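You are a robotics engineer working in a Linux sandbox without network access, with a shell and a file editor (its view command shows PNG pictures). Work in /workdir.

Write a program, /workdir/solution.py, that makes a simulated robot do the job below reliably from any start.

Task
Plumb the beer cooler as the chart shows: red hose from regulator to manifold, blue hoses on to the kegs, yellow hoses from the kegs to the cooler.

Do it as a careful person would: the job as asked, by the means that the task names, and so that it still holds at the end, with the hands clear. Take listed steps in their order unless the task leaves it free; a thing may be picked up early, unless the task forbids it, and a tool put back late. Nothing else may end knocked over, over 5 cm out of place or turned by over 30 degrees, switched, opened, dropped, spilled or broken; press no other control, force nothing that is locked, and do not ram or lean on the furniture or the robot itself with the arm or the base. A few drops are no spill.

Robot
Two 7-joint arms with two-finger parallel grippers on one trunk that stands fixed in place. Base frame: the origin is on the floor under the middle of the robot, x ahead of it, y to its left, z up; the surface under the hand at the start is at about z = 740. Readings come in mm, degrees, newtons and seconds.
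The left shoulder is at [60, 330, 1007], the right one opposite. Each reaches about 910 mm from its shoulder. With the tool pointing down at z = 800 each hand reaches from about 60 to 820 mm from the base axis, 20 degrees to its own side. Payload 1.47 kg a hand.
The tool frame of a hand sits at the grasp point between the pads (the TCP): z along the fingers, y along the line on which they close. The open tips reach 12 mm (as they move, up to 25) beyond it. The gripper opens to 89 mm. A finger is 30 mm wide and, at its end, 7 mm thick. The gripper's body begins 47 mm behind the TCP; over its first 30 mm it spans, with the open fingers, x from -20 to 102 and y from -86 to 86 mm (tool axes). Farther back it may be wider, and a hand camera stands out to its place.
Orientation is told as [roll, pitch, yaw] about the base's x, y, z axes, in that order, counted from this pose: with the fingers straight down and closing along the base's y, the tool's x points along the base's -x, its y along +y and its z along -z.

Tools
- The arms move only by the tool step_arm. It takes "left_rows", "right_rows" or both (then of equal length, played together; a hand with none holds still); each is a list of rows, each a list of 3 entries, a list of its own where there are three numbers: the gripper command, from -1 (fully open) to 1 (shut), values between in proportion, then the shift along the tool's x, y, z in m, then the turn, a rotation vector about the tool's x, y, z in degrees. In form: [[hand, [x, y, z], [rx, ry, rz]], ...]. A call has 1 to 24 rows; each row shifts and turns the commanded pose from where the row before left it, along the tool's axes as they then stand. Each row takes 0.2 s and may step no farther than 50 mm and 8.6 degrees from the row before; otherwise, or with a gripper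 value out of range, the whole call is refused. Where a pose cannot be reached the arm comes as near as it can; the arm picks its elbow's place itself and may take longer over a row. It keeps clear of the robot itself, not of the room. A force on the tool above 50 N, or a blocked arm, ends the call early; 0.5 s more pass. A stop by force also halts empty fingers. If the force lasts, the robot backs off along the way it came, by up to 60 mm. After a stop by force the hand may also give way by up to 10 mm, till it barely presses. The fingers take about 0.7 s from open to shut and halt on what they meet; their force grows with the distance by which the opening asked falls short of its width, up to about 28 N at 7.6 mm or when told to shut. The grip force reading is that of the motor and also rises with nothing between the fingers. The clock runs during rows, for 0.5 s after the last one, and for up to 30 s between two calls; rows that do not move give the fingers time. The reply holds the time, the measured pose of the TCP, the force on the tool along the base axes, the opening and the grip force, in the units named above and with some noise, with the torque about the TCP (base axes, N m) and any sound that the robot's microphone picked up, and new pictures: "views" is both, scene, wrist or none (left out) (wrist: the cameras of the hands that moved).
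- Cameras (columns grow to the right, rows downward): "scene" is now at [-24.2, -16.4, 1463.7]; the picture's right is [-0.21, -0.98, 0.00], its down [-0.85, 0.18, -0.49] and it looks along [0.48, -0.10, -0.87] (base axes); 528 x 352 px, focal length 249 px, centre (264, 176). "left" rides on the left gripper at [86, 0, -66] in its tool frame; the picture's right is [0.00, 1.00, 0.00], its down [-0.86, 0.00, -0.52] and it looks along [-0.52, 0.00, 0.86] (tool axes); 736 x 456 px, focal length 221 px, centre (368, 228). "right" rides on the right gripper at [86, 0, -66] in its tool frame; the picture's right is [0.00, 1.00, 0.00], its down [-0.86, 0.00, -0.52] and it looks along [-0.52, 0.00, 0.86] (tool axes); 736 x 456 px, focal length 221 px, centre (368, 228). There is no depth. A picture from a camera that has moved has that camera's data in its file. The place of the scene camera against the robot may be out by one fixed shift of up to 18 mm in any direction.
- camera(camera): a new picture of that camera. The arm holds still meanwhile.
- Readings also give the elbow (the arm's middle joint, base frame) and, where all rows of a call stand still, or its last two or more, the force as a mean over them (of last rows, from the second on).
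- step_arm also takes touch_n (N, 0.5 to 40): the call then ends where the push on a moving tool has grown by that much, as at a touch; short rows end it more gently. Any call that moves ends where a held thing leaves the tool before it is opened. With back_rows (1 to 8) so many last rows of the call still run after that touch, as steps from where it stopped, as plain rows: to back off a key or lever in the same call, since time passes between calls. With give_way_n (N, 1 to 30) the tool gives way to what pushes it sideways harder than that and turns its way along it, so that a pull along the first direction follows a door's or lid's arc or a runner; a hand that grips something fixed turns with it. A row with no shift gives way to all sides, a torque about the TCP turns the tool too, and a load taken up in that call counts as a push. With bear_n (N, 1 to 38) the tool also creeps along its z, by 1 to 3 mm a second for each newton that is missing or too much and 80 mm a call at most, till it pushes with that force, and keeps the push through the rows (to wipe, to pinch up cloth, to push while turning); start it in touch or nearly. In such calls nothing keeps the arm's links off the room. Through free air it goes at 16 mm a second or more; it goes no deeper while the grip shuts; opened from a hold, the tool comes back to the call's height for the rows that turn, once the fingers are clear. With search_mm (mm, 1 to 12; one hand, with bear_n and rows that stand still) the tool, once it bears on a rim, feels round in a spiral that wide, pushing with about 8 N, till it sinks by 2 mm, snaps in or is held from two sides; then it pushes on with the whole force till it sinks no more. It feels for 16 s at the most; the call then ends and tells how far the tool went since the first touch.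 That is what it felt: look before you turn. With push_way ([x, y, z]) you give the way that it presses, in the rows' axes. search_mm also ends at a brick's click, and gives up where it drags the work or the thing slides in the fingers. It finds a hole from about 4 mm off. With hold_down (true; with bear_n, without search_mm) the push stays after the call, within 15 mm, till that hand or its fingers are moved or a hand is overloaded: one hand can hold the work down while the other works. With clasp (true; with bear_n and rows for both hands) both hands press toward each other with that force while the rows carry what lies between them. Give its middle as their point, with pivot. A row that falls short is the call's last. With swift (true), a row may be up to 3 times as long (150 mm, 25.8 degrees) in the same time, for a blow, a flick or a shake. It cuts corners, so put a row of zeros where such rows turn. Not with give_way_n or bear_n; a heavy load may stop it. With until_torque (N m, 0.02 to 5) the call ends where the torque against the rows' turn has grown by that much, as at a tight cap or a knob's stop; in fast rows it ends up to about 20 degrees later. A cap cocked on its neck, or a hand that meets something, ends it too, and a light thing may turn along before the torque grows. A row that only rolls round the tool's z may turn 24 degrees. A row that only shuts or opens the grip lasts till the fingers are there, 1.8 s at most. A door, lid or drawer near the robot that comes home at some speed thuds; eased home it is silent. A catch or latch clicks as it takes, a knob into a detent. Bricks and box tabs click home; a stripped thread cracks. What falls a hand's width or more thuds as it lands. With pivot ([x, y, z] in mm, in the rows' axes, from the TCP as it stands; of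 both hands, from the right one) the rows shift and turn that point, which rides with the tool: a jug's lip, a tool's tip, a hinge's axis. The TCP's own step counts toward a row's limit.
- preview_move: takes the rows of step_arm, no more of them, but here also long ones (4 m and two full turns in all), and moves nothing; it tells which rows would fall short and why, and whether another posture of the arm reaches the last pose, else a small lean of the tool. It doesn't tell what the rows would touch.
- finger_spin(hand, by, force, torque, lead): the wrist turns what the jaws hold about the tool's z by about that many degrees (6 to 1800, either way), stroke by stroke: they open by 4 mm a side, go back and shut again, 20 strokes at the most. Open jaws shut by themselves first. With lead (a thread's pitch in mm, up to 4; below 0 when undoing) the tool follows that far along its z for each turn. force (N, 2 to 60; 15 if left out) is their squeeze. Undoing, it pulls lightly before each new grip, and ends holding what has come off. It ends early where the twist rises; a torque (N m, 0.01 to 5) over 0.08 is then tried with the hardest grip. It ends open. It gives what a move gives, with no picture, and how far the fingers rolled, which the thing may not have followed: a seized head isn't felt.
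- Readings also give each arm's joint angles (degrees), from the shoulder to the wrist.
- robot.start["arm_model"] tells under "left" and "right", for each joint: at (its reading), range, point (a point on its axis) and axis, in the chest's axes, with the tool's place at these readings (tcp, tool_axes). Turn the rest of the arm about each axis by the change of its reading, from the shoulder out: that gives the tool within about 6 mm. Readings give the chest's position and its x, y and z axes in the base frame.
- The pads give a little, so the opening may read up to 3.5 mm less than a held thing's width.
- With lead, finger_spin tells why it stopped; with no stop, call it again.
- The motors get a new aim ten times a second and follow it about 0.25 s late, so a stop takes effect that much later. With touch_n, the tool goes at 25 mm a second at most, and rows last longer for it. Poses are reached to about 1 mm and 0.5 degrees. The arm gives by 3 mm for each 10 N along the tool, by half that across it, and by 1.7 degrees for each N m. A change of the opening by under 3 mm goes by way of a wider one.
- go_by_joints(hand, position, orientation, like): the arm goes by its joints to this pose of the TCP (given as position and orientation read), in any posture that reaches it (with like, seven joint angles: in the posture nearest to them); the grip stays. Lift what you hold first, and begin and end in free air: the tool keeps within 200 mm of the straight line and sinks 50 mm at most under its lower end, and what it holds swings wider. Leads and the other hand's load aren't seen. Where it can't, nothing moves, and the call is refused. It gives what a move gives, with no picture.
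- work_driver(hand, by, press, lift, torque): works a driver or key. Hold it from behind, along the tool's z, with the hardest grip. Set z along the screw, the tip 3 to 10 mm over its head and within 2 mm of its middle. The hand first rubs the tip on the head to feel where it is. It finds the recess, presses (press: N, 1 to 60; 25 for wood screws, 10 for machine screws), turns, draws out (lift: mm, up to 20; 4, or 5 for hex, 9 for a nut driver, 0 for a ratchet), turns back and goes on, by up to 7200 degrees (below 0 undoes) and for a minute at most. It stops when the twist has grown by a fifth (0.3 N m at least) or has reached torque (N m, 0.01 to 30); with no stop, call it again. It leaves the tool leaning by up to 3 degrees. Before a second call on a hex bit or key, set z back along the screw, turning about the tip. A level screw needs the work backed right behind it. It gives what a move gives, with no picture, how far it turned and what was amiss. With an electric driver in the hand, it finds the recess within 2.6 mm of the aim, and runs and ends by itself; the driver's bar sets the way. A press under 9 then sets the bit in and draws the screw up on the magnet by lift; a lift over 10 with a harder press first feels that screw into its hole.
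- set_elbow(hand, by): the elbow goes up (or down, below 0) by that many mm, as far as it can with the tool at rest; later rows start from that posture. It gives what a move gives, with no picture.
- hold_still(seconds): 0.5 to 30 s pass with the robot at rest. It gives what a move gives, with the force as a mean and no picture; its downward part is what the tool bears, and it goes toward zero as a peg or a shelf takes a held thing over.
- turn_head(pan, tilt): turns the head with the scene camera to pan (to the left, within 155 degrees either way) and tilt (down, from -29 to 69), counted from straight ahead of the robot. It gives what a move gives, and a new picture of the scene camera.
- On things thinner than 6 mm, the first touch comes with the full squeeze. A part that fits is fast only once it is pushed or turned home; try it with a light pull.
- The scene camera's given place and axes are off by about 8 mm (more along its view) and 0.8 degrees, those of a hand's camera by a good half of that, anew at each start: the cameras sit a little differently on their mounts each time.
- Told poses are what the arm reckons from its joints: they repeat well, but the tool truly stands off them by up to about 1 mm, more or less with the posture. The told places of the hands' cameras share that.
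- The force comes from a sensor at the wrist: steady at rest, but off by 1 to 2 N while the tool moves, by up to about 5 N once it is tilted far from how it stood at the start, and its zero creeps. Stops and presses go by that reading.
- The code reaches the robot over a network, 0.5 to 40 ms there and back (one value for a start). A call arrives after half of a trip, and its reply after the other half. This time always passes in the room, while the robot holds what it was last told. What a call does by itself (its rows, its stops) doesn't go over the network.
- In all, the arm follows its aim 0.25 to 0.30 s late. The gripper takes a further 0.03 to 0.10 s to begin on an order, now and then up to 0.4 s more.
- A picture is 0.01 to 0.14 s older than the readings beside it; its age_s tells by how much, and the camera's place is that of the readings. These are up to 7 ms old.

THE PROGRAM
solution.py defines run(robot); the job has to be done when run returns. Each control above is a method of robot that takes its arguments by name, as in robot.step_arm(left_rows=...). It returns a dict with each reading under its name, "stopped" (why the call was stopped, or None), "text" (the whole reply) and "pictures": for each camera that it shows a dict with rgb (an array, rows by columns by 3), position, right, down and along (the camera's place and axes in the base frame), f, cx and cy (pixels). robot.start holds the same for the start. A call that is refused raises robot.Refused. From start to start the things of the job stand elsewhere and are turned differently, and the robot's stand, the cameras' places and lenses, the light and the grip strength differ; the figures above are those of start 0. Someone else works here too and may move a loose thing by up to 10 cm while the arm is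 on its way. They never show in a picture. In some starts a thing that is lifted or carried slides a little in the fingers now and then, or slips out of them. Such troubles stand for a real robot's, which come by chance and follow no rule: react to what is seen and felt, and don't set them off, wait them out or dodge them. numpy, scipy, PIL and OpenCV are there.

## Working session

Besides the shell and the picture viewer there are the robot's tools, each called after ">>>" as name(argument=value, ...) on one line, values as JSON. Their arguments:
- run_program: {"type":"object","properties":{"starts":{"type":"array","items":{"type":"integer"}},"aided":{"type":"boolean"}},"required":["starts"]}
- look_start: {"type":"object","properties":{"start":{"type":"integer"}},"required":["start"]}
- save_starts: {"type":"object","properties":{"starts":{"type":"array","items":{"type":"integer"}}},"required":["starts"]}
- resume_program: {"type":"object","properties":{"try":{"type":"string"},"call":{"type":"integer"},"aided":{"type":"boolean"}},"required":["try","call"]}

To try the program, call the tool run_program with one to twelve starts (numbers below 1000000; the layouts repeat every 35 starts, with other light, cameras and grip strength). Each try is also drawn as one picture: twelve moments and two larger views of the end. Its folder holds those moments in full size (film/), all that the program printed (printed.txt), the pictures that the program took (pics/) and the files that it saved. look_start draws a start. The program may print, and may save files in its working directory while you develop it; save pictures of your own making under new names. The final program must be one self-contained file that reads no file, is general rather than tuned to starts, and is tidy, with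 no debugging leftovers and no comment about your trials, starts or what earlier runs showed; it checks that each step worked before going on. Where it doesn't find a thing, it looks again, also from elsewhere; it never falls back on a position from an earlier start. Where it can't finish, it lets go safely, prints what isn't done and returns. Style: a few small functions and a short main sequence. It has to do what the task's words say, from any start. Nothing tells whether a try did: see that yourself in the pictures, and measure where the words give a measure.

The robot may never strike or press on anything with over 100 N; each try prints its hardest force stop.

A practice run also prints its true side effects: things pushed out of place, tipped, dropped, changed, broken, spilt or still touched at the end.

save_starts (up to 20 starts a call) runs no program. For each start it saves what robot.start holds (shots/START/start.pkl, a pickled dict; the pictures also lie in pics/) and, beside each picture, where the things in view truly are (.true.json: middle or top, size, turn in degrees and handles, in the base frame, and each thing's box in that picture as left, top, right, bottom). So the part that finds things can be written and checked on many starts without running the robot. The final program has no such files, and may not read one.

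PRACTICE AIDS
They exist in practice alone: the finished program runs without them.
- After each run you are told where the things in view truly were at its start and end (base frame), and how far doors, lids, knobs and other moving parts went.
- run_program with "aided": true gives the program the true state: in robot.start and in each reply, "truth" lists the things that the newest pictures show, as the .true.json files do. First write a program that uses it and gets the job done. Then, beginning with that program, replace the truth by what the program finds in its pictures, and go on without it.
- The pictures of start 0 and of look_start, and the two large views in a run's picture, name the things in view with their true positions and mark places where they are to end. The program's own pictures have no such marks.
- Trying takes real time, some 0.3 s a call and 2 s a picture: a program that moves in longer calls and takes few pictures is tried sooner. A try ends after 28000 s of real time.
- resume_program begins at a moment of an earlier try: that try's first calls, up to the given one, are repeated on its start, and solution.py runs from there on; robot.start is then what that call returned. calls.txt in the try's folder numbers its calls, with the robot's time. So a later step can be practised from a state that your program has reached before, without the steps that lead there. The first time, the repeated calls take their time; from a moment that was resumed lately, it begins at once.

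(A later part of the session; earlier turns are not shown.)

```bash
cd /workdir && ls && cat build.sh && wc -l p*.py && cat p4_act.py
```

```text
__pycache__
build.sh
cache
cal0.py
cal004.pkl
cal1.py
dev.py
dv.py
exp.py
fin.py
kin.py
lay.py
lib0.py
lib1.py
lint.py
mont.py
off.py
p1_base.py
p2_vision.py
p3_hand.py
p4_act.py
pics
runs
s.sh
seg.py
shots
solution.py
start0
story.py
story2.py
story3.py
sub.py
t_beam.py
t_cal.py
t_chart.py
t_cloud.py
t_det.py
t_fin.py
t_fit.py
t_flat.py
t_j1.py
t_mate.py
t_miss.py
t_out.py
t_pair.py
t_pair2.py
t_pair3.py
t_pl.py
t_plan.py
t_seat.py
t_tint.py
t_tr.py
t_unt.py
t_vis.py
t_why.py
t_x.py
t_z.py
tr.py
und.py
v
wire.py
woven.txt
x_hang.py
x_post.py
#!/bin/sh
if [ "$1" = final ]; then cat p1_base.py p2_vision.py p3_hand.py p4_act.py | grep -v '^ *note(' > solution.py
else cat p1_base.py p2_vision.py p3_hand.py p4_act.py dev.py > solution.py; fi
python3 -m py_compile solution.py
python3 lint.py
  157 p1_base.py
  426 p2_vision.py
  108 p3_hand.py
  534 p4_act.py
 1225 total


# ---------------------------------------------------------------- looking round

# Where the left hand looks at the sockets from, as [x, y, z, roll, pitch, yaw]; the right one mirrors it.
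OUTLOOKS = ((-110, 80, 190, 0, -25, 0), (-120, 60, 240, 0, -20, -20), (-130, 160, 160, 25, -25, 10),
            (-130, 260, 160, 0, -15, 20), (-140, 200, 160, 0, -15, 50), (-140, 130, 180, 0, 0, 100))


def inspect_equipment(hands, offset):
    """Looks at the sockets with each hand in turn: the equipment's frame and the cameras' mounts."""
    shots = []
    for index, hand in enumerate(hands):
        hands[1 - index].park()
        hand.park()
        hand.travel(pose(offset) @ tool((330, 100 * hand.sign, 1020)))
        shots.append((index, hand.picture()))
        rig = rough_rig([picture for _, picture in shots[:1] + shots[-1:]])
        for outlook in np.multiply(OUTLOOKS, (1, hand.sign, 1, hand.sign, 1, hand.sign)):
            hand.move(pose(rig[:3] + offset, (0, 0, rig[3])) @ tool(outlook[:3], outlook[3:]))
            shots.append((index, hand.picture()))
        hand.move(shifted(hand.aim, z=100))
    return fit_rig(shots, rig)


def locate_equipment(hands):
    """Finds the equipment, if need be from several places, and makes its frame that of the hands."""
    for offset in ((0, 0, 0), (-20, 40, 30), (0, -40, 50)):
        with suppress(Trouble):
            frame, mounts = inspect_equipment(hands, offset)
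            for hand, mount in zip(hands, mounts):
                hand.reframe(frame, mount)
            return
    raise Trouble("the equipment was not found")


def survey(hands, colour, tries):
    """Four views from above of where the hoses of this colour lie; on later tries, from other places."""
    offset = RANDOM.uniform(-70, 70) if tries else 0
    for hand in hands:
        hand.park()
    hand, middle, views = hands[colour == "yellow"], {"red": 180, "blue": 70, "yellow": -210}[colour], []
    for x, y, pitch in ((-70, 80, 0), (-195, 130, 15), (-195, -60, 15), (-70, -130, 0)):
        hand.travel(tool((x, middle + offset + y * hand.sign, SAFE_HEIGHT), (0, pitch, 180)))
        views.append(hand.look())
    return views


def pairings(items):
    """Yields every way to split the items into pairs."""
    if not items:
        yield []
    for other in items[1:]:
        for rest in pairings([item for item in items[1:] if item != other]):
            yield [(items[0], other)] + rest


# A plug (None if it is hidden), the socket that it belongs in, its hose's path and its leg's layer in a pile.
Job = namedtuple("Job", "plug socket path layer", defaults=[0])


class Scene:
    """What a survey shows of the hoses of one colour; snapped holds the sockets that were heard to snap."""

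    def __init__(self, views, colour, snapped):
        self.views, self.colour, self.snapped = views, colour, snapped
        clouds = {name: hose_cloud(views, name) for name in CHART}
        self.seated = [socket for socket in sockets_of(colour) if socket in snapped and self.is_home(socket)]
        self.empty = [socket for socket in sockets_of(colour) if socket not in self.seated]
        self.loose = find_plugs(views, colour, clouds[colour], [*map(home_pose, self.seated)])
        self.cloud = np.vstack([*clouds.values(), *map(balls, self.loose)])
        self.foreign = np.vstack([cloud for name, cloud in clouds.items() if name != colour])
        self.solids = [*FIXTURES.values()] + [
            (*transform(home_pose(socket), [(TAIL, 0, 0), (0, 0, 0)]), BARREL_RADIUS)
            for socket in snapped if socket not in self.empty]

    def is_home(self, socket):
        """Whether a plug is seen to sit home in the socket."""
        plug = fit_plug(self.views, self.colour, home_pose(socket), spread=(5, .5, .2, 1, 1))
        note(' holds', socket, inv(home_pose(socket)) @ plug, misfit(self.views, self.colour, [plug], excess=0))
        return (misfit(self.views, self.colour, [plug], excess=0)[0] < .4
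                and home_pose(socket)[0, 3] - plug[0, 3] < 4)

    def hoses(self, doubt):
        """The hoses as (plug, other plug or None if it is hidden, path), a seated plug first."""
        plugs, count = [*map(home_pose, self.seated), *self.loose], len(sockets_of(self.colour))
        halves = [trace(self.views, self.colour, plug) for plug in plugs]
        costs, paths = defaultdict(lambda: 40), {}
        for i, j in itertools.combinations(range(len(plugs)), 2):
            cost, paths[i, j] = join(halves[i], halves[j])
            costs[i, j] = min(cost, 55) - self.affinity(plugs[i], plugs[j])
        options = sorted((sum(costs[pair] for pair in pairs), pairs) for pairs in pairings([*range(count)]))
        note(' costs', {p: round(c) for p, c in costs.items()}, options[0][1])
        if self.seated and self.loose and options[1:] and options[1][0] - options[0][0] < doubt:
            raise Trouble("the hoses cannot be told apart")
        return [(plugs[i], plugs[j] if j < len(plugs) else None,
                 paths[i, j] if costs[i, j] < 40 else trace(self.views, self.colour, plugs[i], .95)[0][0])
                for i, j in options[0][1] if i < len(plugs)]

    def affinity(self, plug, other):
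        """How strongly the places of two plugs suggest that they are the ends of one hose."""
        if (socket_at(plug), socket_at(other)) in PARTNER.items():
            return 8 if len(self.seated) == 2 else 80
        return 8 * (not socket_at(plug) and apart(plug, other) < 55 and plug[:3, 0] @ other[:3, 0] > .9)

    def jobs(self, tries):
        """The possible next jobs in groups: those of a begun hose first, then the uppermost, then the hindmost.

        After some tries a seated plug is taken out again, if its mate cannot be got at or if its
        line turns out to hold two different hoses.
        """
        free = [line for line in CHART[self.colour] if {*line} <= {*self.empty}]
        begun, fresh, hoses = [], defaultdict(list), self.hoses(6 - 2 * tries)
        for plug, mate, path in hoses:
            socket, pile = socket_at(plug), [other for *_, other in hoses if other is not path and not self.seated]
            if PARTNER.get(socket) in self.empty:
                anew = [Job(plug, socket, path)] * (tries > (1 if mate is None else 5))
                begun.append(anew + [Job(mate, PARTNER[socket], path[::-1])])
            elif free and (not socket or tries > 2 and not socket_at(mate)):
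                goal = max(free[0], key=lambda name: SOCKETS[name][1] * handedness(path, self.colour))
                for job in [Job(plug, goal, path)] + [Job(mate, PARTNER[goal], path[::-1])] * (not socket):
                    layer = sum(layer_of(self.views, self.colour, leg_of(job), other) for other in pile)
                    fresh[layer, path[:, 0].max()].append(job._replace(layer=layer))
        return begun + [fresh[rank] for rank in sorted(fresh, reverse=True)]

    def other_than(self, path):
        """The cloud without this stretch of hose and the plugs at its ends."""
        ends = [path[end] + np.outer(range(8), path[end] - path[before]) for end, before in ((0, 1), (-1, -2))]
        return self.cloud[~near(self.cloud, np.vstack([path, *ends]), 9)]

    def clear_of_solids(self, at, opening):
        """Whether the gripper at this pose keeps off the equipment and the seated plugs."""
        points = np.vstack([lattice(solid, 7) for solid in gripper_solids(opening)])
        return distance_to(self.solids, transform(at, points)).min() > 2

    def room(self, grasp):
        """The grasp's clearance from the hoses and plugs, other than the piece that it takes."""
        cloud = self.cloud[near(self.cloud, [place_of(grasp.target)], 180)]
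        own = (near(cloud, grasp.job.path[max(0, grasp.index - 6):grasp.index + 7], 7)
               | near(cloud, core(grasp.target), grasp.width / 2 + 2))
        return clearance(cloud[~own], grasp.target @ grasp.hold, grasp.opening)


def leg_of(job):
    """The half of the hose from the job's plug to the hairpin bend."""
    return job.path[:len(job.path) // 2]


def socket_at(at):
    """The socket that a plug, or the tool that holds it, is at; else None."""
    return next((socket for socket, place in SOCKETS.items()
                 if at is not None and norm(place_of(at) - place - (-20, 0, 10)) < 22), None)


def handedness(path, colour):
    """Above 0 if the hose's hairpin bend turns left. Plugged in against its bend, a hose curls."""
    bend = path[HOSE_LENGTH[colour] // 12 - 14:][:31]
    return np.cross(bend, np.roll(bend, -1, 0))[:, 2].sum()


def clearance(cloud, at, opening):
    """The distance to the cloud: from the fingertips, and from the parts that could hook a hose."""
    local = transform(inv(at), cloud[:, :3])
    room = distance_to(gripper_solids(opening), local) - cloud[:, 3]
    return room[local[:, 2] > 0].min(initial=20), np.sort([*room[local[:, 2] < -25], 20, 20, 20])[2]


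def near(cloud, points, reach):
    """Which of the cloud's points are near any of the points; heights count less, as they are less sure."""
    return cdist(cloud[:, :3], points, w=(1, 1, .25)).min(1, initial=np.inf) < reach


# ---------------------------------------------------------------- choosing a grasp

# The target is the plug (index 0) or a piece of its path; hold is the tool's pose in the target's frame.
Grasp = namedtuple("Grasp", "job target width hold opening index")


def holds(along, leans):
    """Tool poses at a place along a target's axis; a lean is (roll, pitch, height over the axis)."""
    return [pose((along, 0, 0), (roll, pitch, 0)) @ tool((0, 0, height), (0, 0, flip))
            for flip in (180, 0) for roll, pitch, height in leans]


def barrel_grasps(job):
    leans = (0, 0, 18.5), (0, -9, 20), (14, 0, 21.5), (-14, 0, 21.5)
    return [Grasp(job, job.plug, 2 * BARREL_RADIUS, hold, opening, 0)
            for hold in holds(-7, leans) for opening in (28, 22) if job.plug is not None]


def pin_grasps(job):
    """Grasps that fit beside a touching plug, where there is no room for a finger at the barrel."""
    leans = (0, 0, 20), (20, 0, 21), (-20, 0, 21)
    return [Grasp(job, job.plug, 2 * PIN_RADIUS, hold, opening, 0)
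            for hold in holds(TIP + 5, leans) for opening in (16, 11) if job.plug is not None]


def hose_grasps(scene, job, spacing):
    """Grasps of the straight pieces of a hose's leg that lie that far from the rest of it."""
    grasps = []
    for i in range(4, len(job.path) // 2 + 1):
        piece, rest = job.path[i - 2:i + 3], np.delete(job.path, np.s_[max(0, i - 6):i + 7], axis=0)
        shown = np.mean([view.support(scene.colour, piece) for view in scene.views])
        level = abs(piece[0, 2] - piece[-1, 2]) < 12 and -3 < piece[2, 2] < 60
        straight = norm(job.path[i - 4] - 2 * job.path[i] + job.path[i + 4]) < 11
        if shown > .8 and level and straight and cdist(piece[:, :2], rest[:, :2]).min() > spacing:
            spot = raised(upright(piece.mean(0), (piece[0] - piece[-1]) * (1, 1, 0)), HOSE_RADIUS)
            leans = [(roll, 0, FINGERTIP - min(spot[2, 3] - abs(roll) / 7, 9)) for roll in (0, 14, -14)]
            grasps += [Grasp(job, spot, 2 * HOSE_RADIUS, hold, opening, i)
                       for hold in holds(0, leans) for opening in (20, 12)]
    return grasps


def hover(grasp):
    """The tool pose from which the target is looked at closely."""
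    return grasp.target @ grasp.hold @ pose((-15, 0, -70))


def merit(grasp):
    """How good a grasp is, apart from its room. A plug at the table's edge is urgent, a seated one can wait."""
    value = grasp.opening / 8 + grasp.hold[0, 0] / 2 - 8 * norm(grasp.hold[:2, 2]) - grasp.index / 4
    urgency = -10 if socket_at(grasp.target) else np.interp(grasp.target[0, 3] - TABLE_EDGE, (0, 40), (6, 0))
    return value + (urgency + 4 * grasp.job.socket.startswith("keg")) * (grasp.index == 0)


def ranked(scene, grasps, tried, squeeze):
    """The grasps that lack less room than squeeze and have not been tried twice, the best first."""
    scored = []
    for grasp in grasps:
        low, high = scene.room(grasp)
        repeats = sum(apart(earlier, grasp.target @ grasp.hold) < 15 for earlier in tried)
        if low > -squeeze and high > 2 and repeats < 2:
            scored.append((merit(grasp) + min(low, 4) + min(high, 15) / 8 - 3 * repeats, grasp))
    for _, grasp in sorted(scored, key=lambda entry: -entry[0]):
        at = grasp.target @ grasp.hold
        stages = (at, grasp.opening), (at @ pose((0, 0, -26)), 0), (hover(grasp), 0)
        if all(scene.clear_of_solids(*stage) for stage in stages):
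            note('  option', at, grasp.opening, scene.room(grasp))
            yield grasp


def seat(grasp):
    """The tool's pose when the held plug is home."""
    roll = np.degrees(np.arcsin(grasp.hold[1, 2]))
    return home_pose(grasp.job.socket) @ pose(turn=(-roll, 0, 0)) @ grasp.hold


def way_out(at):
    """Poses that lift what is held at this tool pose, first drawing it back if it is at a socket."""
    free = shifted(at, x=-25 if socket_at(at) else 0)
    return [free, free @ pose((0, 0, -30))]


def summit(scene, grasp, goal):
    """Where a hose hangs free from its first plug. If it is begun anew, a random place, to make it lie otherwise."""
    x, share, z = RANDOM.uniform((-230, .3, -45), (-160, .9, 35)) if socket_at(grasp.target) else (-160, .25, -45)
    y = (1 - share) * goal[1, 3] + share * SOCKETS[PARTNER[grasp.job.socket]][1]
    return np.array([x, y, HOSE_LENGTH[scene.colour] + z])


def high_way(scene, grasp, start, goal):
    """Lift and carry for a hose's first plug: so high that the hose slides out from among the others.

    The top leg of a pile is peeled back over its bend, if that is free, so as not to hook the hose below.
    """
    top, bend = summit(scene, grasp, goal), leg_of(grasp.job)[-1]
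    if grasp.job.layer < 1 or near(scene.foreign, [bend], 70).sum() > 10:
        return [raised(start, .6 * top[2]), placed(start, top)], [placed(goal, top), goal]
    top[2] += 20
    over_bend = bend.clip((-210, -450, top[2]), (-120, 420, top[2]))
    return [raised(start, 120), placed(start, over_bend)], [placed(start, top), placed(goal, top), goal]


def low_way(scene, start, goal):
    """Lift and carry for a hose's second plug: clear of the kegs and just over the hoses between."""
    ends = [shifted(end, x=min(0, -115 - end[0, 3])) for end in (start, goal)]
    passed = cdist(scene.cloud[:, :2], np.linspace(ends[0][:2, 3], ends[1][:2, 3], 20)).min(1) < 50
    height = max(scene.cloud[passed, 2].max(initial=150) + 45, goal[2, 3])
    return [raised(start, height)], [raised(ends[0], height), raised(ends[1], height), ends[1], goal]


def way_to_socket(scene, grasp):
    """The poses that lift a plug, and those that then bring it before its socket."""
    start, goal = way_out(grasp.target @ grasp.hold)[-1], shifted(seat(grasp), x=-45, z=35)
    if PARTNER[grasp.job.socket] in scene.empty:
        return high_way(scene, grasp, start, goal)
    return low_way(scene, start, goal)


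def way_home(grasp):
    """The tool's pose when the plug is home, and its way up from there if the push has tilted it."""
    home = seat(grasp)
    tilted = turned(home, (0, 10, 0), SOCKETS[grasp.job.socket])
    return [home, shifted(tilted, z=40), raised(home, SAFE_HEIGHT)]


def elbow_room(points, cloud, enough=40):
    """How far the points are from the cloud on the table's plane; a raised hose needs a wider berth."""
    gaps = cdist(points.reshape(-1, 3)[:, :2], cloud[:, :2]) - (cloud[:, 2] - 25).clip(0, 45)
    return gaps.min(1, initial=enough).reshape(points.shape[:-1])


def outside(points, margin=0):
    """How far the points are outside the open middle of the table, which has most to spare on its right."""
    middle = (TABLE_EDGE + 65, -350 - 1.5 * margin, -999), (-110, 400, 999), margin
    return distance_to([middle], points).clip(0)


def swings(scene, grasp, leg, distance):
    """Random moves of the held leg of a hose, first those that best bring its plug into the open."""
    path, at, others = grasp.job.path, grasp.target @ grasp.hold, scene.other_than(leg)
    moves = np.array([pose((x, y, 0)) @ turned(np.eye(4), (0, 0, yaw), leg[-1])
                      for x, y, yaw in RANDOM.normal(size=(3000, 3)) * (60, 60, 30)])
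    marks = np.array([4 * leg[0] - 3 * leg[1], place_of(at), transform(at, (85, 0, 0)), leg[-1]])
    plug, grip, camera, bend = moved = np.stack([transform(move, marks) for move in moves], 1)
    shifts = norm(moved - marks[:, None], axis=2)
    room = (elbow_room(plug, others) + elbow_room((plug + marks[0]) / 2, others, 20)
            + elbow_room(plug - bend + leg[-1], path[-20:]) + elbow_room(grip, others) / 2)
    travel = (shifts[1].clip(0, 44) + shifts[1].clip(0, distance)) / 2 - (.06, 0, .03, .15) @ shifts
    astray = outside(plug) + outside(grip, 30) + outside(camera, 80) + outside(bend, 70) / 2
    stretch = (norm(bend - path[-1], axis=1) - norm(leg[-1] - path[-1])).clip(0)
    upset = (.5, 0, 0, .5) @ (marks[:, :1] - moved[..., 0]).clip(0) + (shifts[[0, -1]].max(0) - 70).clip(0) / 2
    tethered, piled = PARTNER[grasp.job.socket] in scene.seated, grasp.job.layer != 0
    return moves[np.argsort(astray + stretch * tethered + upset * piled - room - travel)]


def place_aside(scene, grasp, distance=45):
    """A tool pose, about that far off, above where the held leg of a hose can be laid down."""
    leg, at = leg_of(grasp.job), grasp.target @ grasp.hold
    goals, others = swings(scene, grasp, leg, distance)[:500] @ at, scene.other_than(leg)
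    arches = others[others[:, 2] > 60]
    unhooked = (goal for goal in goals if scene.clear_of_solids(goal, 28)
                and all(clearance(arches, blend(at, goal, share), 28)[1] > 2 for share in (.25, .5, .75, 1)))
    return shifted(next(unhooked, goals[0]), z=30)


def able_hand(hands, grasp, way):
    """A hand that can make the grasp and go on along the way, or None."""
    stops = [grasp.target @ grasp.hold, *way]
    for hand in sorted(hands, key=lambda hand: max(map(hand.stretch, stops))):
        if all(180 < hand.stretch(stop) < 700 for stop in stops):
            hands[hand is hands[0]].park()
            if hand.reaches(*stops):
                return hand
    return None


def choices(scene, tried, tries):
    """Yields (action, grasp, way) for what could be done next, the most useful first.

    The more tries have been in vain, the more hoses and the tighter grasps are considered.
    """
    for jobs in scene.jobs(tries)[:1 + tries // 3]:
        grasps = [grasp for job in jobs for grasp in barrel_grasps(job)]
        for grasp in ranked(scene, grasps, tried, 1 + tries / 2):
            lift, carry = way_to_socket(scene, grasp)
            yield partial(plug_in, scene, grasp, lift, carry), grasp, lift + carry + way_home(grasp)
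        grasps += [grasp for job in jobs for grasp in pin_grasps(job) + hose_grasps(scene, job, 11 - 1.5 * tries)]
        for grasp in ranked(scene, grasps, tried, 1 + tries / 2):
            goal = place_aside(scene, grasp, min(45 + 20 * tries, 110))
            yield partial(lay_aside, goal), grasp, [goal]


def plan(hands, scene, options):
    """The first of the options that is clear of the equipment and that a hand can do, with that hand."""
    for action, grasp, way in itertools.islice(options, 60):
        if all(scene.clear_of_solids(at, 28) for at in way) and (hand := able_hand(hands, grasp, way)):
            return hand, action, grasp
    raise Trouble("no plug can be taken")


# ---------------------------------------------------------------- handling a plug

def sight_plug(view, scene, plug):
    """The plug's pose by a close look, which also tells whether it has been moved."""
    others = beside(plug, scene.loose)
    seen = fit_plug([view], scene.colour, plug, others, spread=(10, 10, .2, 1, 30))
    note('close', misfit([view], scene.colour, [seen], others), misfit([view], scene.colour, [seen], excess=0), 'moved', inv(plug) @ seen)
    if misfit([view], scene.colour, [seen], excess=0)[0] > .35 or apart(seen, plug) > 8:
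        raise Trouble("the plug is no longer there")
    return seen if misfit([view], scene.colour, [seen], others)[0] < .25 else plug


def sight_hose(view, scene, spot):
    """The pose of a piece of hose by a close look, which also tells whether it has been moved."""
    strip = np.array([(x, y, 0) for x in range(-12, 13, 3) for y in (-3, -1.5, 0, 1.5, 3)])
    guesses = [spot @ pose((0, y, 0), (0, 0, yaw)) for y in np.arange(-5, 5.1, .5) for yaw in range(-16, 17, 4)]
    shown = view.sample(view.tint[scene.colour], np.array([transform(guess, strip) for guess in guesses])).mean(1)
    note('close', shown.max(), 'moved', inv(spot) @ guesses[shown.argmax()])
    if shown.max() < .5:
        raise Trouble("the hose is no longer there")
    return guesses[shown.argmax()]


def feel(hand, *goals, force=6, step=5):
    """Goes through the poses until it meets resistance, and tells how far from the last it ended."""
    with suppress(Trouble):
        hand.move(*goals, step=step, touch_n=force)
    return apart(hand.pose, goals[-1])


def check_held(hand, grasp, complaint="the plug has slipped out"):
    if not grasp.width - 4 < hand.gap < 2 * BARREL_RADIUS + 2:
        raise Trouble(complaint)


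def pick(hand, scene, grasp):
    """Looks closely at the target, feels its way down to it and grips it."""
    hand.travel(hover(grasp))
    sight = sight_plug if grasp.target is grasp.job.plug else sight_hose
    at = sight(hand.look(), scene, grasp.target) @ grasp.hold
    hand.move(at @ pose((0, 0, -26)), touch_n=10)
    hand.grip(grasp.opening)
    if feel(hand, at) > 3.5:
        raise Trouble("something is under the fingers")
    hand.grip(0)
    check_held(hand, grasp, "the grasp did not take")


def push(hand, poses, **options):
    hand.play(poses, bear_n=20, push_way=hand.aim[0, :3].tolist(), **options)


def line_up(hand, colour, grasp):
    """Sees how the plug sits in the fingers and brings its tip just before the socket."""
    check_held(hand, grasp)
    view, home = hand.look(), home_pose(grasp.job.socket)
    plug = fit_plug([view], colour, view.tool @ inv(seat(grasp)) @ home, spread=(5, .3, 1, 2, .3))
    goal = home @ inv(plug) @ view.tool
    note('in hand', misfit([view], colour, [plug]), inv(home) @ seat(grasp) @ inv(view.tool) @ plug)
    if apart(goal, seat(grasp)) > 6:
        raise Trouble("the plug sits badly in the fingers")
    before = shifted(goal, x=BARREL_FRONT - TIP - 5)
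    hand.move(turned(before, (0, -2, 0), SOCKETS[grasp.job.socket]), touch_n=10)


def insert(hand, grasp):
    """Pushes the held plug into its socket until it snaps, rocking it if it sticks."""
    hand.sounds = ""
    push(hand, [hand.aim] * 4, search_mm=6)
    for turn in ((0, -5, 0), (0, 0, 4), (0, 10, 0)):
        if "snap" not in hand.sounds:
            check_held(hand, grasp)
            note('wiggle', turn)
            push(hand, [turned(hand.aim, np.multiply(turn, np.sin(phase)), SOCKETS[grasp.job.socket])
                        for phase in np.linspace(0, 2 * np.pi, 17)])
    if "snap" not in hand.sounds:
        hand.move(shifted(hand.aim, x=-40), step=10)
        raise Trouble("the plug did not snap in")


def lay_aside(goal, hand):
    """Takes what the hand holds toward the goal, as far as the hose allows, and sets it down."""
    lift = way_out(hand.aim)
    feel(hand, *lift, raised(goal, lift[-1][2, 3]), force=8)
    feel(hand, shifted(hand.aim, z=FINGERTIP + 3 - hand.aim[2, 3]))


def plug_in(scene, grasp, lift, carry, hand):
    """Takes the held plug to its socket and pushes it home, or else puts it back on the table."""
    scene.snapped.discard(grasp.job.socket)
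    try:
        hand.move(*way_out(hand.aim), step=10)
        hand.move(*lift, step=20, touch_n=10)
        hand.move(*carry, step=20)
        line_up(hand, scene.colour, grasp)
        insert(hand, grasp)
    except Trouble:
        if hand.gap > 2:
            lay_aside(place_aside(scene, grasp), hand)
        raise
    scene.snapped.add(grasp.job.socket)


def let_go(hand, opening):
    """Opens the fingers and rises, backing out from under a hose that catches on the camera."""
    hand.grip(opening)
    free = shifted(hand.aim @ pose((0, 0, -35)), x=-10 if socket_at(hand.aim) else 0)
    for here, there in itertools.pairwise(free @ pose((-back, 0, 0)) for back in (0, 0, 60, 120)):
        feel(hand, here, there, raised(there, SAFE_HEIGHT), force=8, step=11)
        if not hand.stopped:
            return


def advance(hands, scene, tried, tries):
    """Does the most useful thing and tells whether a plug went home. The hand always ends empty."""
    hand, action, grasp = plan(hands, scene, choices(scene, tried, tries))
    note('==', hand, scene.colour, grasp.job.socket, 'INSERT' if action.func is plug_in else 'DRAG', *grasp[1:], 'layer', grasp.job.layer, seat(grasp) if action.func is plug_in else action.args[0])
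    tried.append(grasp.target @ grasp.hold)
    try:
        pick(hand, scene, grasp)
        action(hand)
    finally:
        let_go(hand, max(grasp.opening, grasp.width + 12))
    return action.func is plug_in


def connect(hands, colour, snapped):
    """Works on the hoses of one colour until their plugs are seen to be home; tells if they were at once."""
    tries = 0
    for attempt in range(12 * len(sockets_of(colour))):
        if tries % PATIENCE == 0:
            tried = []
        try:
            scene = Scene(survey(hands, colour, tries), colour, snapped)
            if not scene.empty:
                return attempt == 0
            tries = 0 if advance(hands, scene, tried, tries % PATIENCE) else tries + 1
        except (Trouble, hands[0].robot.Refused) as trouble:
            note("!! TROUBLE", colour, trouble)
            print(f"Looking again for {colour}: {trouble}.")
            tries += 1
    raise Trouble(f"not every {colour} plug could be brought home")


def plumb(hands, snapped):
    """Goes through the colours until a whole round finds every plug home."""
    for _ in range(4):
        if all([connect(hands, colour, snapped) for colour in CHART]):
            return
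    raise Trouble("the plugs do not all stay home")


def run(robot):
    hands, snapped = [Hand(robot, "left"), Hand(robot, "right")], set()
    try:
        locate_equipment(hands)
        plumb(hands, snapped)
        print("All five hoses are plugged in as the chart shows.")
    except (Trouble, robot.Refused) as trouble:
        print(f"Not finished: {trouble}. Never plugged:", [name for name in SOCKETS if name not in snapped])
    for hand in hands:
        with suppress(Trouble, robot.Refused):
            hand.park()
```

```bash
cd /workdir && cat p1_base.py p3_hand.py
```

```text
"""Plumbs the beer cooler: finds each hose with the hand cameras and pushes its plugs home.

Lengths are in mm and angles in degrees. Once the equipment has been found, all poses are in
its frame: the origin is on the table before keg 1, x points into the sockets and z up.
"""
import itertools
from collections import defaultdict, namedtuple
from contextlib import suppress
from functools import partial

import cv2
import numpy as np
from numpy.linalg import inv, norm
from scipy.optimize import least_squares
from scipy.spatial import cKDTree
from scipy.spatial.distance import cdist
from scipy.spatial.transform import Rotation

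# The lines of the chart, in the order in which they are plugged.
CHART = {"red": [("regulator", "manifold CO2")],
         "blue": [("manifold GAZ 2", "keg 2 GAZ"), ("manifold GAZ 1", "keg 1 GAZ")],
         "yellow": [("keg 1 BIERE", "cooler 1"), ("keg 2 BIERE", "cooler 2")]}
PARTNER = {a: b for lines in CHART.values() for line in lines for a, b in (line, line[::-1])}
SOCKETS = {"regulator": (0, 350, 50), "manifold CO2": (0, 245, 50),
           "manifold GAZ 1": (0, 195, 50), "manifold GAZ 2": (0, 145, 50),
           "keg 1 GAZ": (28, 24, 188), "keg 1 BIERE": (28, -24, 188),
           "keg 2 GAZ": (28, -146, 188), "keg 2 BIERE": (28, -194, 188),
           "cooler 1": (0, -341, 50), "cooler 2": (0, -409, 50)}
# Solids are boxes with rounded edges: low corner, high corner, radius added all round.
FIXTURES = {"regulator": ((0, 330, 30), (40, 370, 76), 0),
            "gauge": ((20, 330, 76), (36, 370, 120), 0),
            "bottle": ((70, 350, 50), (260, 350, 50), 32),
            "manifold": ((0, 122, 30), (30, 268, 76), 0),
            "manifold foot": ((4, 122, 0), (55, 268, 30), 0),
            "keg 1": ((54, 0, 0), (54, 0, 115), 64),
            "keg 2": ((54, -170, 0), (54, -170, 115), 64),
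            "lug 1": ((-27, -10, 0), (-10, 10, 6), 0),
            "lug 2": ((-27, -180, 0), (-10, -160, 6), 0),
            "coupler 1": ((28, -46, 172), (72, 46, 214), 0),
            "coupler 2": ((28, -216, 172), (72, -124, 214), 0),
            "cooler block": ((0, -435, 30), (50, -315, 76), 0),
            "cooler": ((45, -465, 0), (230, -285, 225), 0),
            "chart": ((235, -240, 195), (260, 130, 480), 0)}
HOSE_LENGTH = {"red": 384, "blue": 528, "yellow": 528}
HOSE_RADIUS, BARREL_RADIUS, PIN_RADIUS = 3.0, 8.0, 3.0
# Places along a plug's axis, counted from the middle of its coloured barrel.
TAIL, BARREL_BACK, BARREL_FRONT, TIP = -24.5, -14.0, 14.0, 28.5
FINGERTIP = 25.0
TABLE_HEIGHT, TABLE_EDGE = 740.0, -320.0
SAFE_HEIGHT = 255.0
# After so many tries without a plug going home, the search for a grasp begins afresh.
PATIENCE = 12
RANDOM = np.random.default_rng(0)


# ---------------------------------------------------------------- geometry

def pose(place=(0, 0, 0), turn=(0, 0, 0)):
    """A 4 x 4 pose from a place and [roll, pitch, yaw]."""
    matrix = np.eye(4)
    matrix[:3, :3] = Rotation.from_euler("xyz", turn, degrees=True).as_matrix()
    matrix[:3, 3] = place
    return matrix


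def tool(place, turn=(0, 0, 0)):
    """A tool pose; with no turn the fingers point down."""
    return pose(place, turn) @ np.diag([-1, 1, -1, 1])


def shifted(matrix, x=0, y=0, z=0):
    return pose((x, y, z)) @ matrix


def placed(matrix, place):
    return shifted(matrix, *place - place_of(matrix))


def raised(matrix, height):
    return shifted(matrix, z=max(0, height - matrix[2, 3]))


def place_of(matrix):
    return matrix[:3, 3]


def apart(a, b):
    return norm(place_of(a) - place_of(b))


def transform(matrix, points):
    return np.asarray(points) @ matrix[:3, :3].T + place_of(matrix)


def unit(vectors):
    return vectors / (norm(vectors, axis=-1, keepdims=True) + 1e-9)


def bearing(vector):
    return np.degrees(np.arctan2(vector[1], vector[0]))


def wrap(angle, middle=0):
    return (angle - middle + 180) % 360 - 180 + middle


def turn_between(a, b):
    """The rotation vector, in the axes of a, that turns a into b."""
    return Rotation.from_matrix(a[:3, :3].T @ b[:3, :3]).as_rotvec(degrees=True)


def strides(a, b, step):
    """How many rows lead from a to b."""
    return int(max(apart(a, b) / step, norm(turn_between(a, b)) / 8)) + 1


def blend(a, b, share):
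    matrix = pose(place_of(a) + share * (place_of(b) - place_of(a)))
    turn = Rotation.from_rotvec(share * turn_between(a, b), degrees=True)
    matrix[:3, :3] = a[:3, :3] @ turn.as_matrix()
    return matrix


def turned(matrix, turn, about):
    """The pose turned by [roll, pitch, yaw] about a point."""
    return pose(about, turn) @ pose(-np.asarray(about)) @ matrix


def spun(matrix, yaw):
    return turned(matrix, (0, 0, yaw), place_of(matrix))


def distance_to(solids, points):
    """Signed distance from each point to the nearest solid."""
    nearest = np.full(np.shape(points)[:-1], np.inf)
    for low, high, radius in solids:
        out = np.maximum(np.subtract(low, points), np.subtract(points, high))
        nearest = np.minimum(nearest, norm(out.clip(0), axis=-1) + out.max(-1).clip(None, 0) - radius)
    return nearest


def lattice(solid, count=2):
    """Points spread through a solid's box."""
    low, high, radius = solid
    spans = np.linspace(np.subtract(low, radius), np.add(high, radius), count).T
    return np.array(list(itertools.product(*spans)))


def gripper_solids(gap):
    """The gripper in its tool frame: two fingertips, then fingers, links, body, wrist, camera."""
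    half = gap / 2
    parts = [((-15, half, 6), (15, half + 7, FINGERTIP)), ((-16, half, -22), (16, half + 13, 6)),
             ((-16, half, -36), (16, half + 26, -14)), ((-16, 8, -47), (16, half + 49, -32))]
    pairs = [((x0, min(s * y0, s * y1), z0), (x1, max(s * y0, s * y1), z1), 0)
             for (x0, y0, z0), (x1, y1, z1) in parts for s in (1, -1)]
    return pairs + [((-25, -54, -250), (25, 54, -47), 0), ((-46, -44, -250), (46, 44, -110), 0),
                    ((25, -14, -250), (66, 14, -80), 3), ((66, -14, -250), (102, 14, -50), 3)]


# ---------------------------------------------------------------- the arms

# Two ways to hold the elbow outward. The second leaves room to follow a wrist that twists far.
POSTURES = ([-126, 79, 137, 136, -46, 112, 24], [54, -79, -43, 136, -46, 112, 24])


class Trouble(Exception):
    """A step did not work."""


class Hand:
    """One arm with its gripper and its camera."""

    def __init__(self, robot, side):
        self.robot, self.side, self.sign = robot, side, 1 if side == "left" else -1
        self.frame = self.mount = self.aim = np.eye(4)
        self.opening, self.sounds, self.posture = 0, "", None
        self.read(robot.start)

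    def read(self, reply):
        self.pose = self.frame @ tool(reply[self.side + "_position"], reply[self.side + "_orientation"])
        self.gap, self.last_joint = reply[self.side + "_finger_gap"], reply[self.side + "_joint angles"][6]
        self.stopped, self.pictures = reply.get("stopped"), reply.get("pictures")
        self.sounds += reply.get("heard") or ""
        astray = apart(self.aim, self.pose) > 2 or norm(turn_between(self.aim, self.pose)) > 1
        self.aim = blend(self.aim, self.pose, 1 if self.stopped or astray else .3)

    def reframe(self, frame, mount):
        self.aim, self.pose = (frame @ inv(self.frame) @ old for old in (self.aim, self.pose))
        self.frame, self.mount = frame, mount

    def rows(self, poses):
        return [[1 - self.opening / 44.5, (place_of(inv(a) @ b) / 1000).tolist(), turn_between(a, b).tolist()]
                for a, b in itertools.pairwise(poses)]

    def play(self, poses, **options):
        rows, self.aim = self.rows([self.aim] + poses), poses[-1]
        self.read(self.robot.step_arm(**{self.side + "_rows": rows}, **options))

    def move(self, *goals, step=45, **options):
        """Goes through the poses on straight lines, or raises Trouble."""
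        while goals:
            poses = [blend(a, b, share) for a, b in itertools.pairwise((self.aim, *goals))
                     for share in np.linspace(0, 1, strides(a, b, step) + 1)[1:]]
            poses, goals = poses[:24], poses[24:]
            self.play(poses, **options)
            if self.stopped or strides(self.pose, poses[-1], 15) > 2:
                raise Trouble(self.stopped or "the arm fell short")

    def grip(self, opening):
        self.opening = opening
        self.play([self.aim])

    def from_shoulder(self, at):
        return (place_of(at) - transform(self.frame, (60, 330 * self.sign, 0)))[:2]

    def azimuth(self, at):
        return bearing(self.from_shoulder(at))

    def stretch(self, at):
        return norm(self.from_shoulder(at))

    def wrist(self, at, near):
        """About what the arm's last joint reads at a tool pose."""
        return wrap(self.sign * (bearing(at[:3, 0]) - self.azimuth(at)), near)

    def way(self, goal):
        """Poses that lead up, across and down to the goal, turning within the wrist's range."""
        up, over = raised(self.aim, SAFE_HEIGHT), raised(goal, SAFE_HEIGHT)
        wrist = self.wrist(up, self.last_joint)
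        spin = (self.sign * (self.wrist(over, np.clip(wrist / 4, -25, -5)) - wrist)
                + self.azimuth(over) - self.azimuth(up))
        unspun, shares = spun(over, -spin), np.linspace(0, 1, int(abs(spin) / 120) + 3)
        return [spun(blend(up, unspun, share), share * spin) for share in shares] + [goal]

    def travel(self, goal):
        self.move(*self.way(goal))

    def reaches(self, first, *rest):
        """Whether the arm can travel to the first pose and go on. It takes up the posture that suits."""
        wrists = [self.last_joint]
        for passed in (*self.way(first), *rest):
            wrists.append(self.wrist(passed, wrists[-1]))
        if max(map(abs, wrists)) > 212:
            return False
        if (posture := POSTURES[int(max(wrists) > 140)]) != self.posture:
            self.park(posture)
        rows = self.rows([self.aim, *self.way(first), *rest])
        return "fall short" not in self.robot.preview_move(**{self.side + "_rows": rows})["text"]

    def picture(self):
        self.play([self.aim], views="wrist")
        return self.pictures[self.side]

    def look(self):
        return View(self.picture(), self.frame, self.mount, self.gap)

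    def park(self, posture=POSTURES[0]):
        """Goes out of the other arm's way."""
        place, turn = [290, 480 * self.sign, 1030], [0, 0, 180]
        if apart(self.pose, self.frame @ tool(place)) > 10 or posture != self.posture:
            with suppress(Trouble):
                self.travel(self.frame @ tool(place, turn))
            with suppress(self.robot.Refused):
                self.read(self.robot.go_by_joints(hand=self.side, position=place, orientation=turn, like=posture))
        self.opening, self.posture = 0, posture
```

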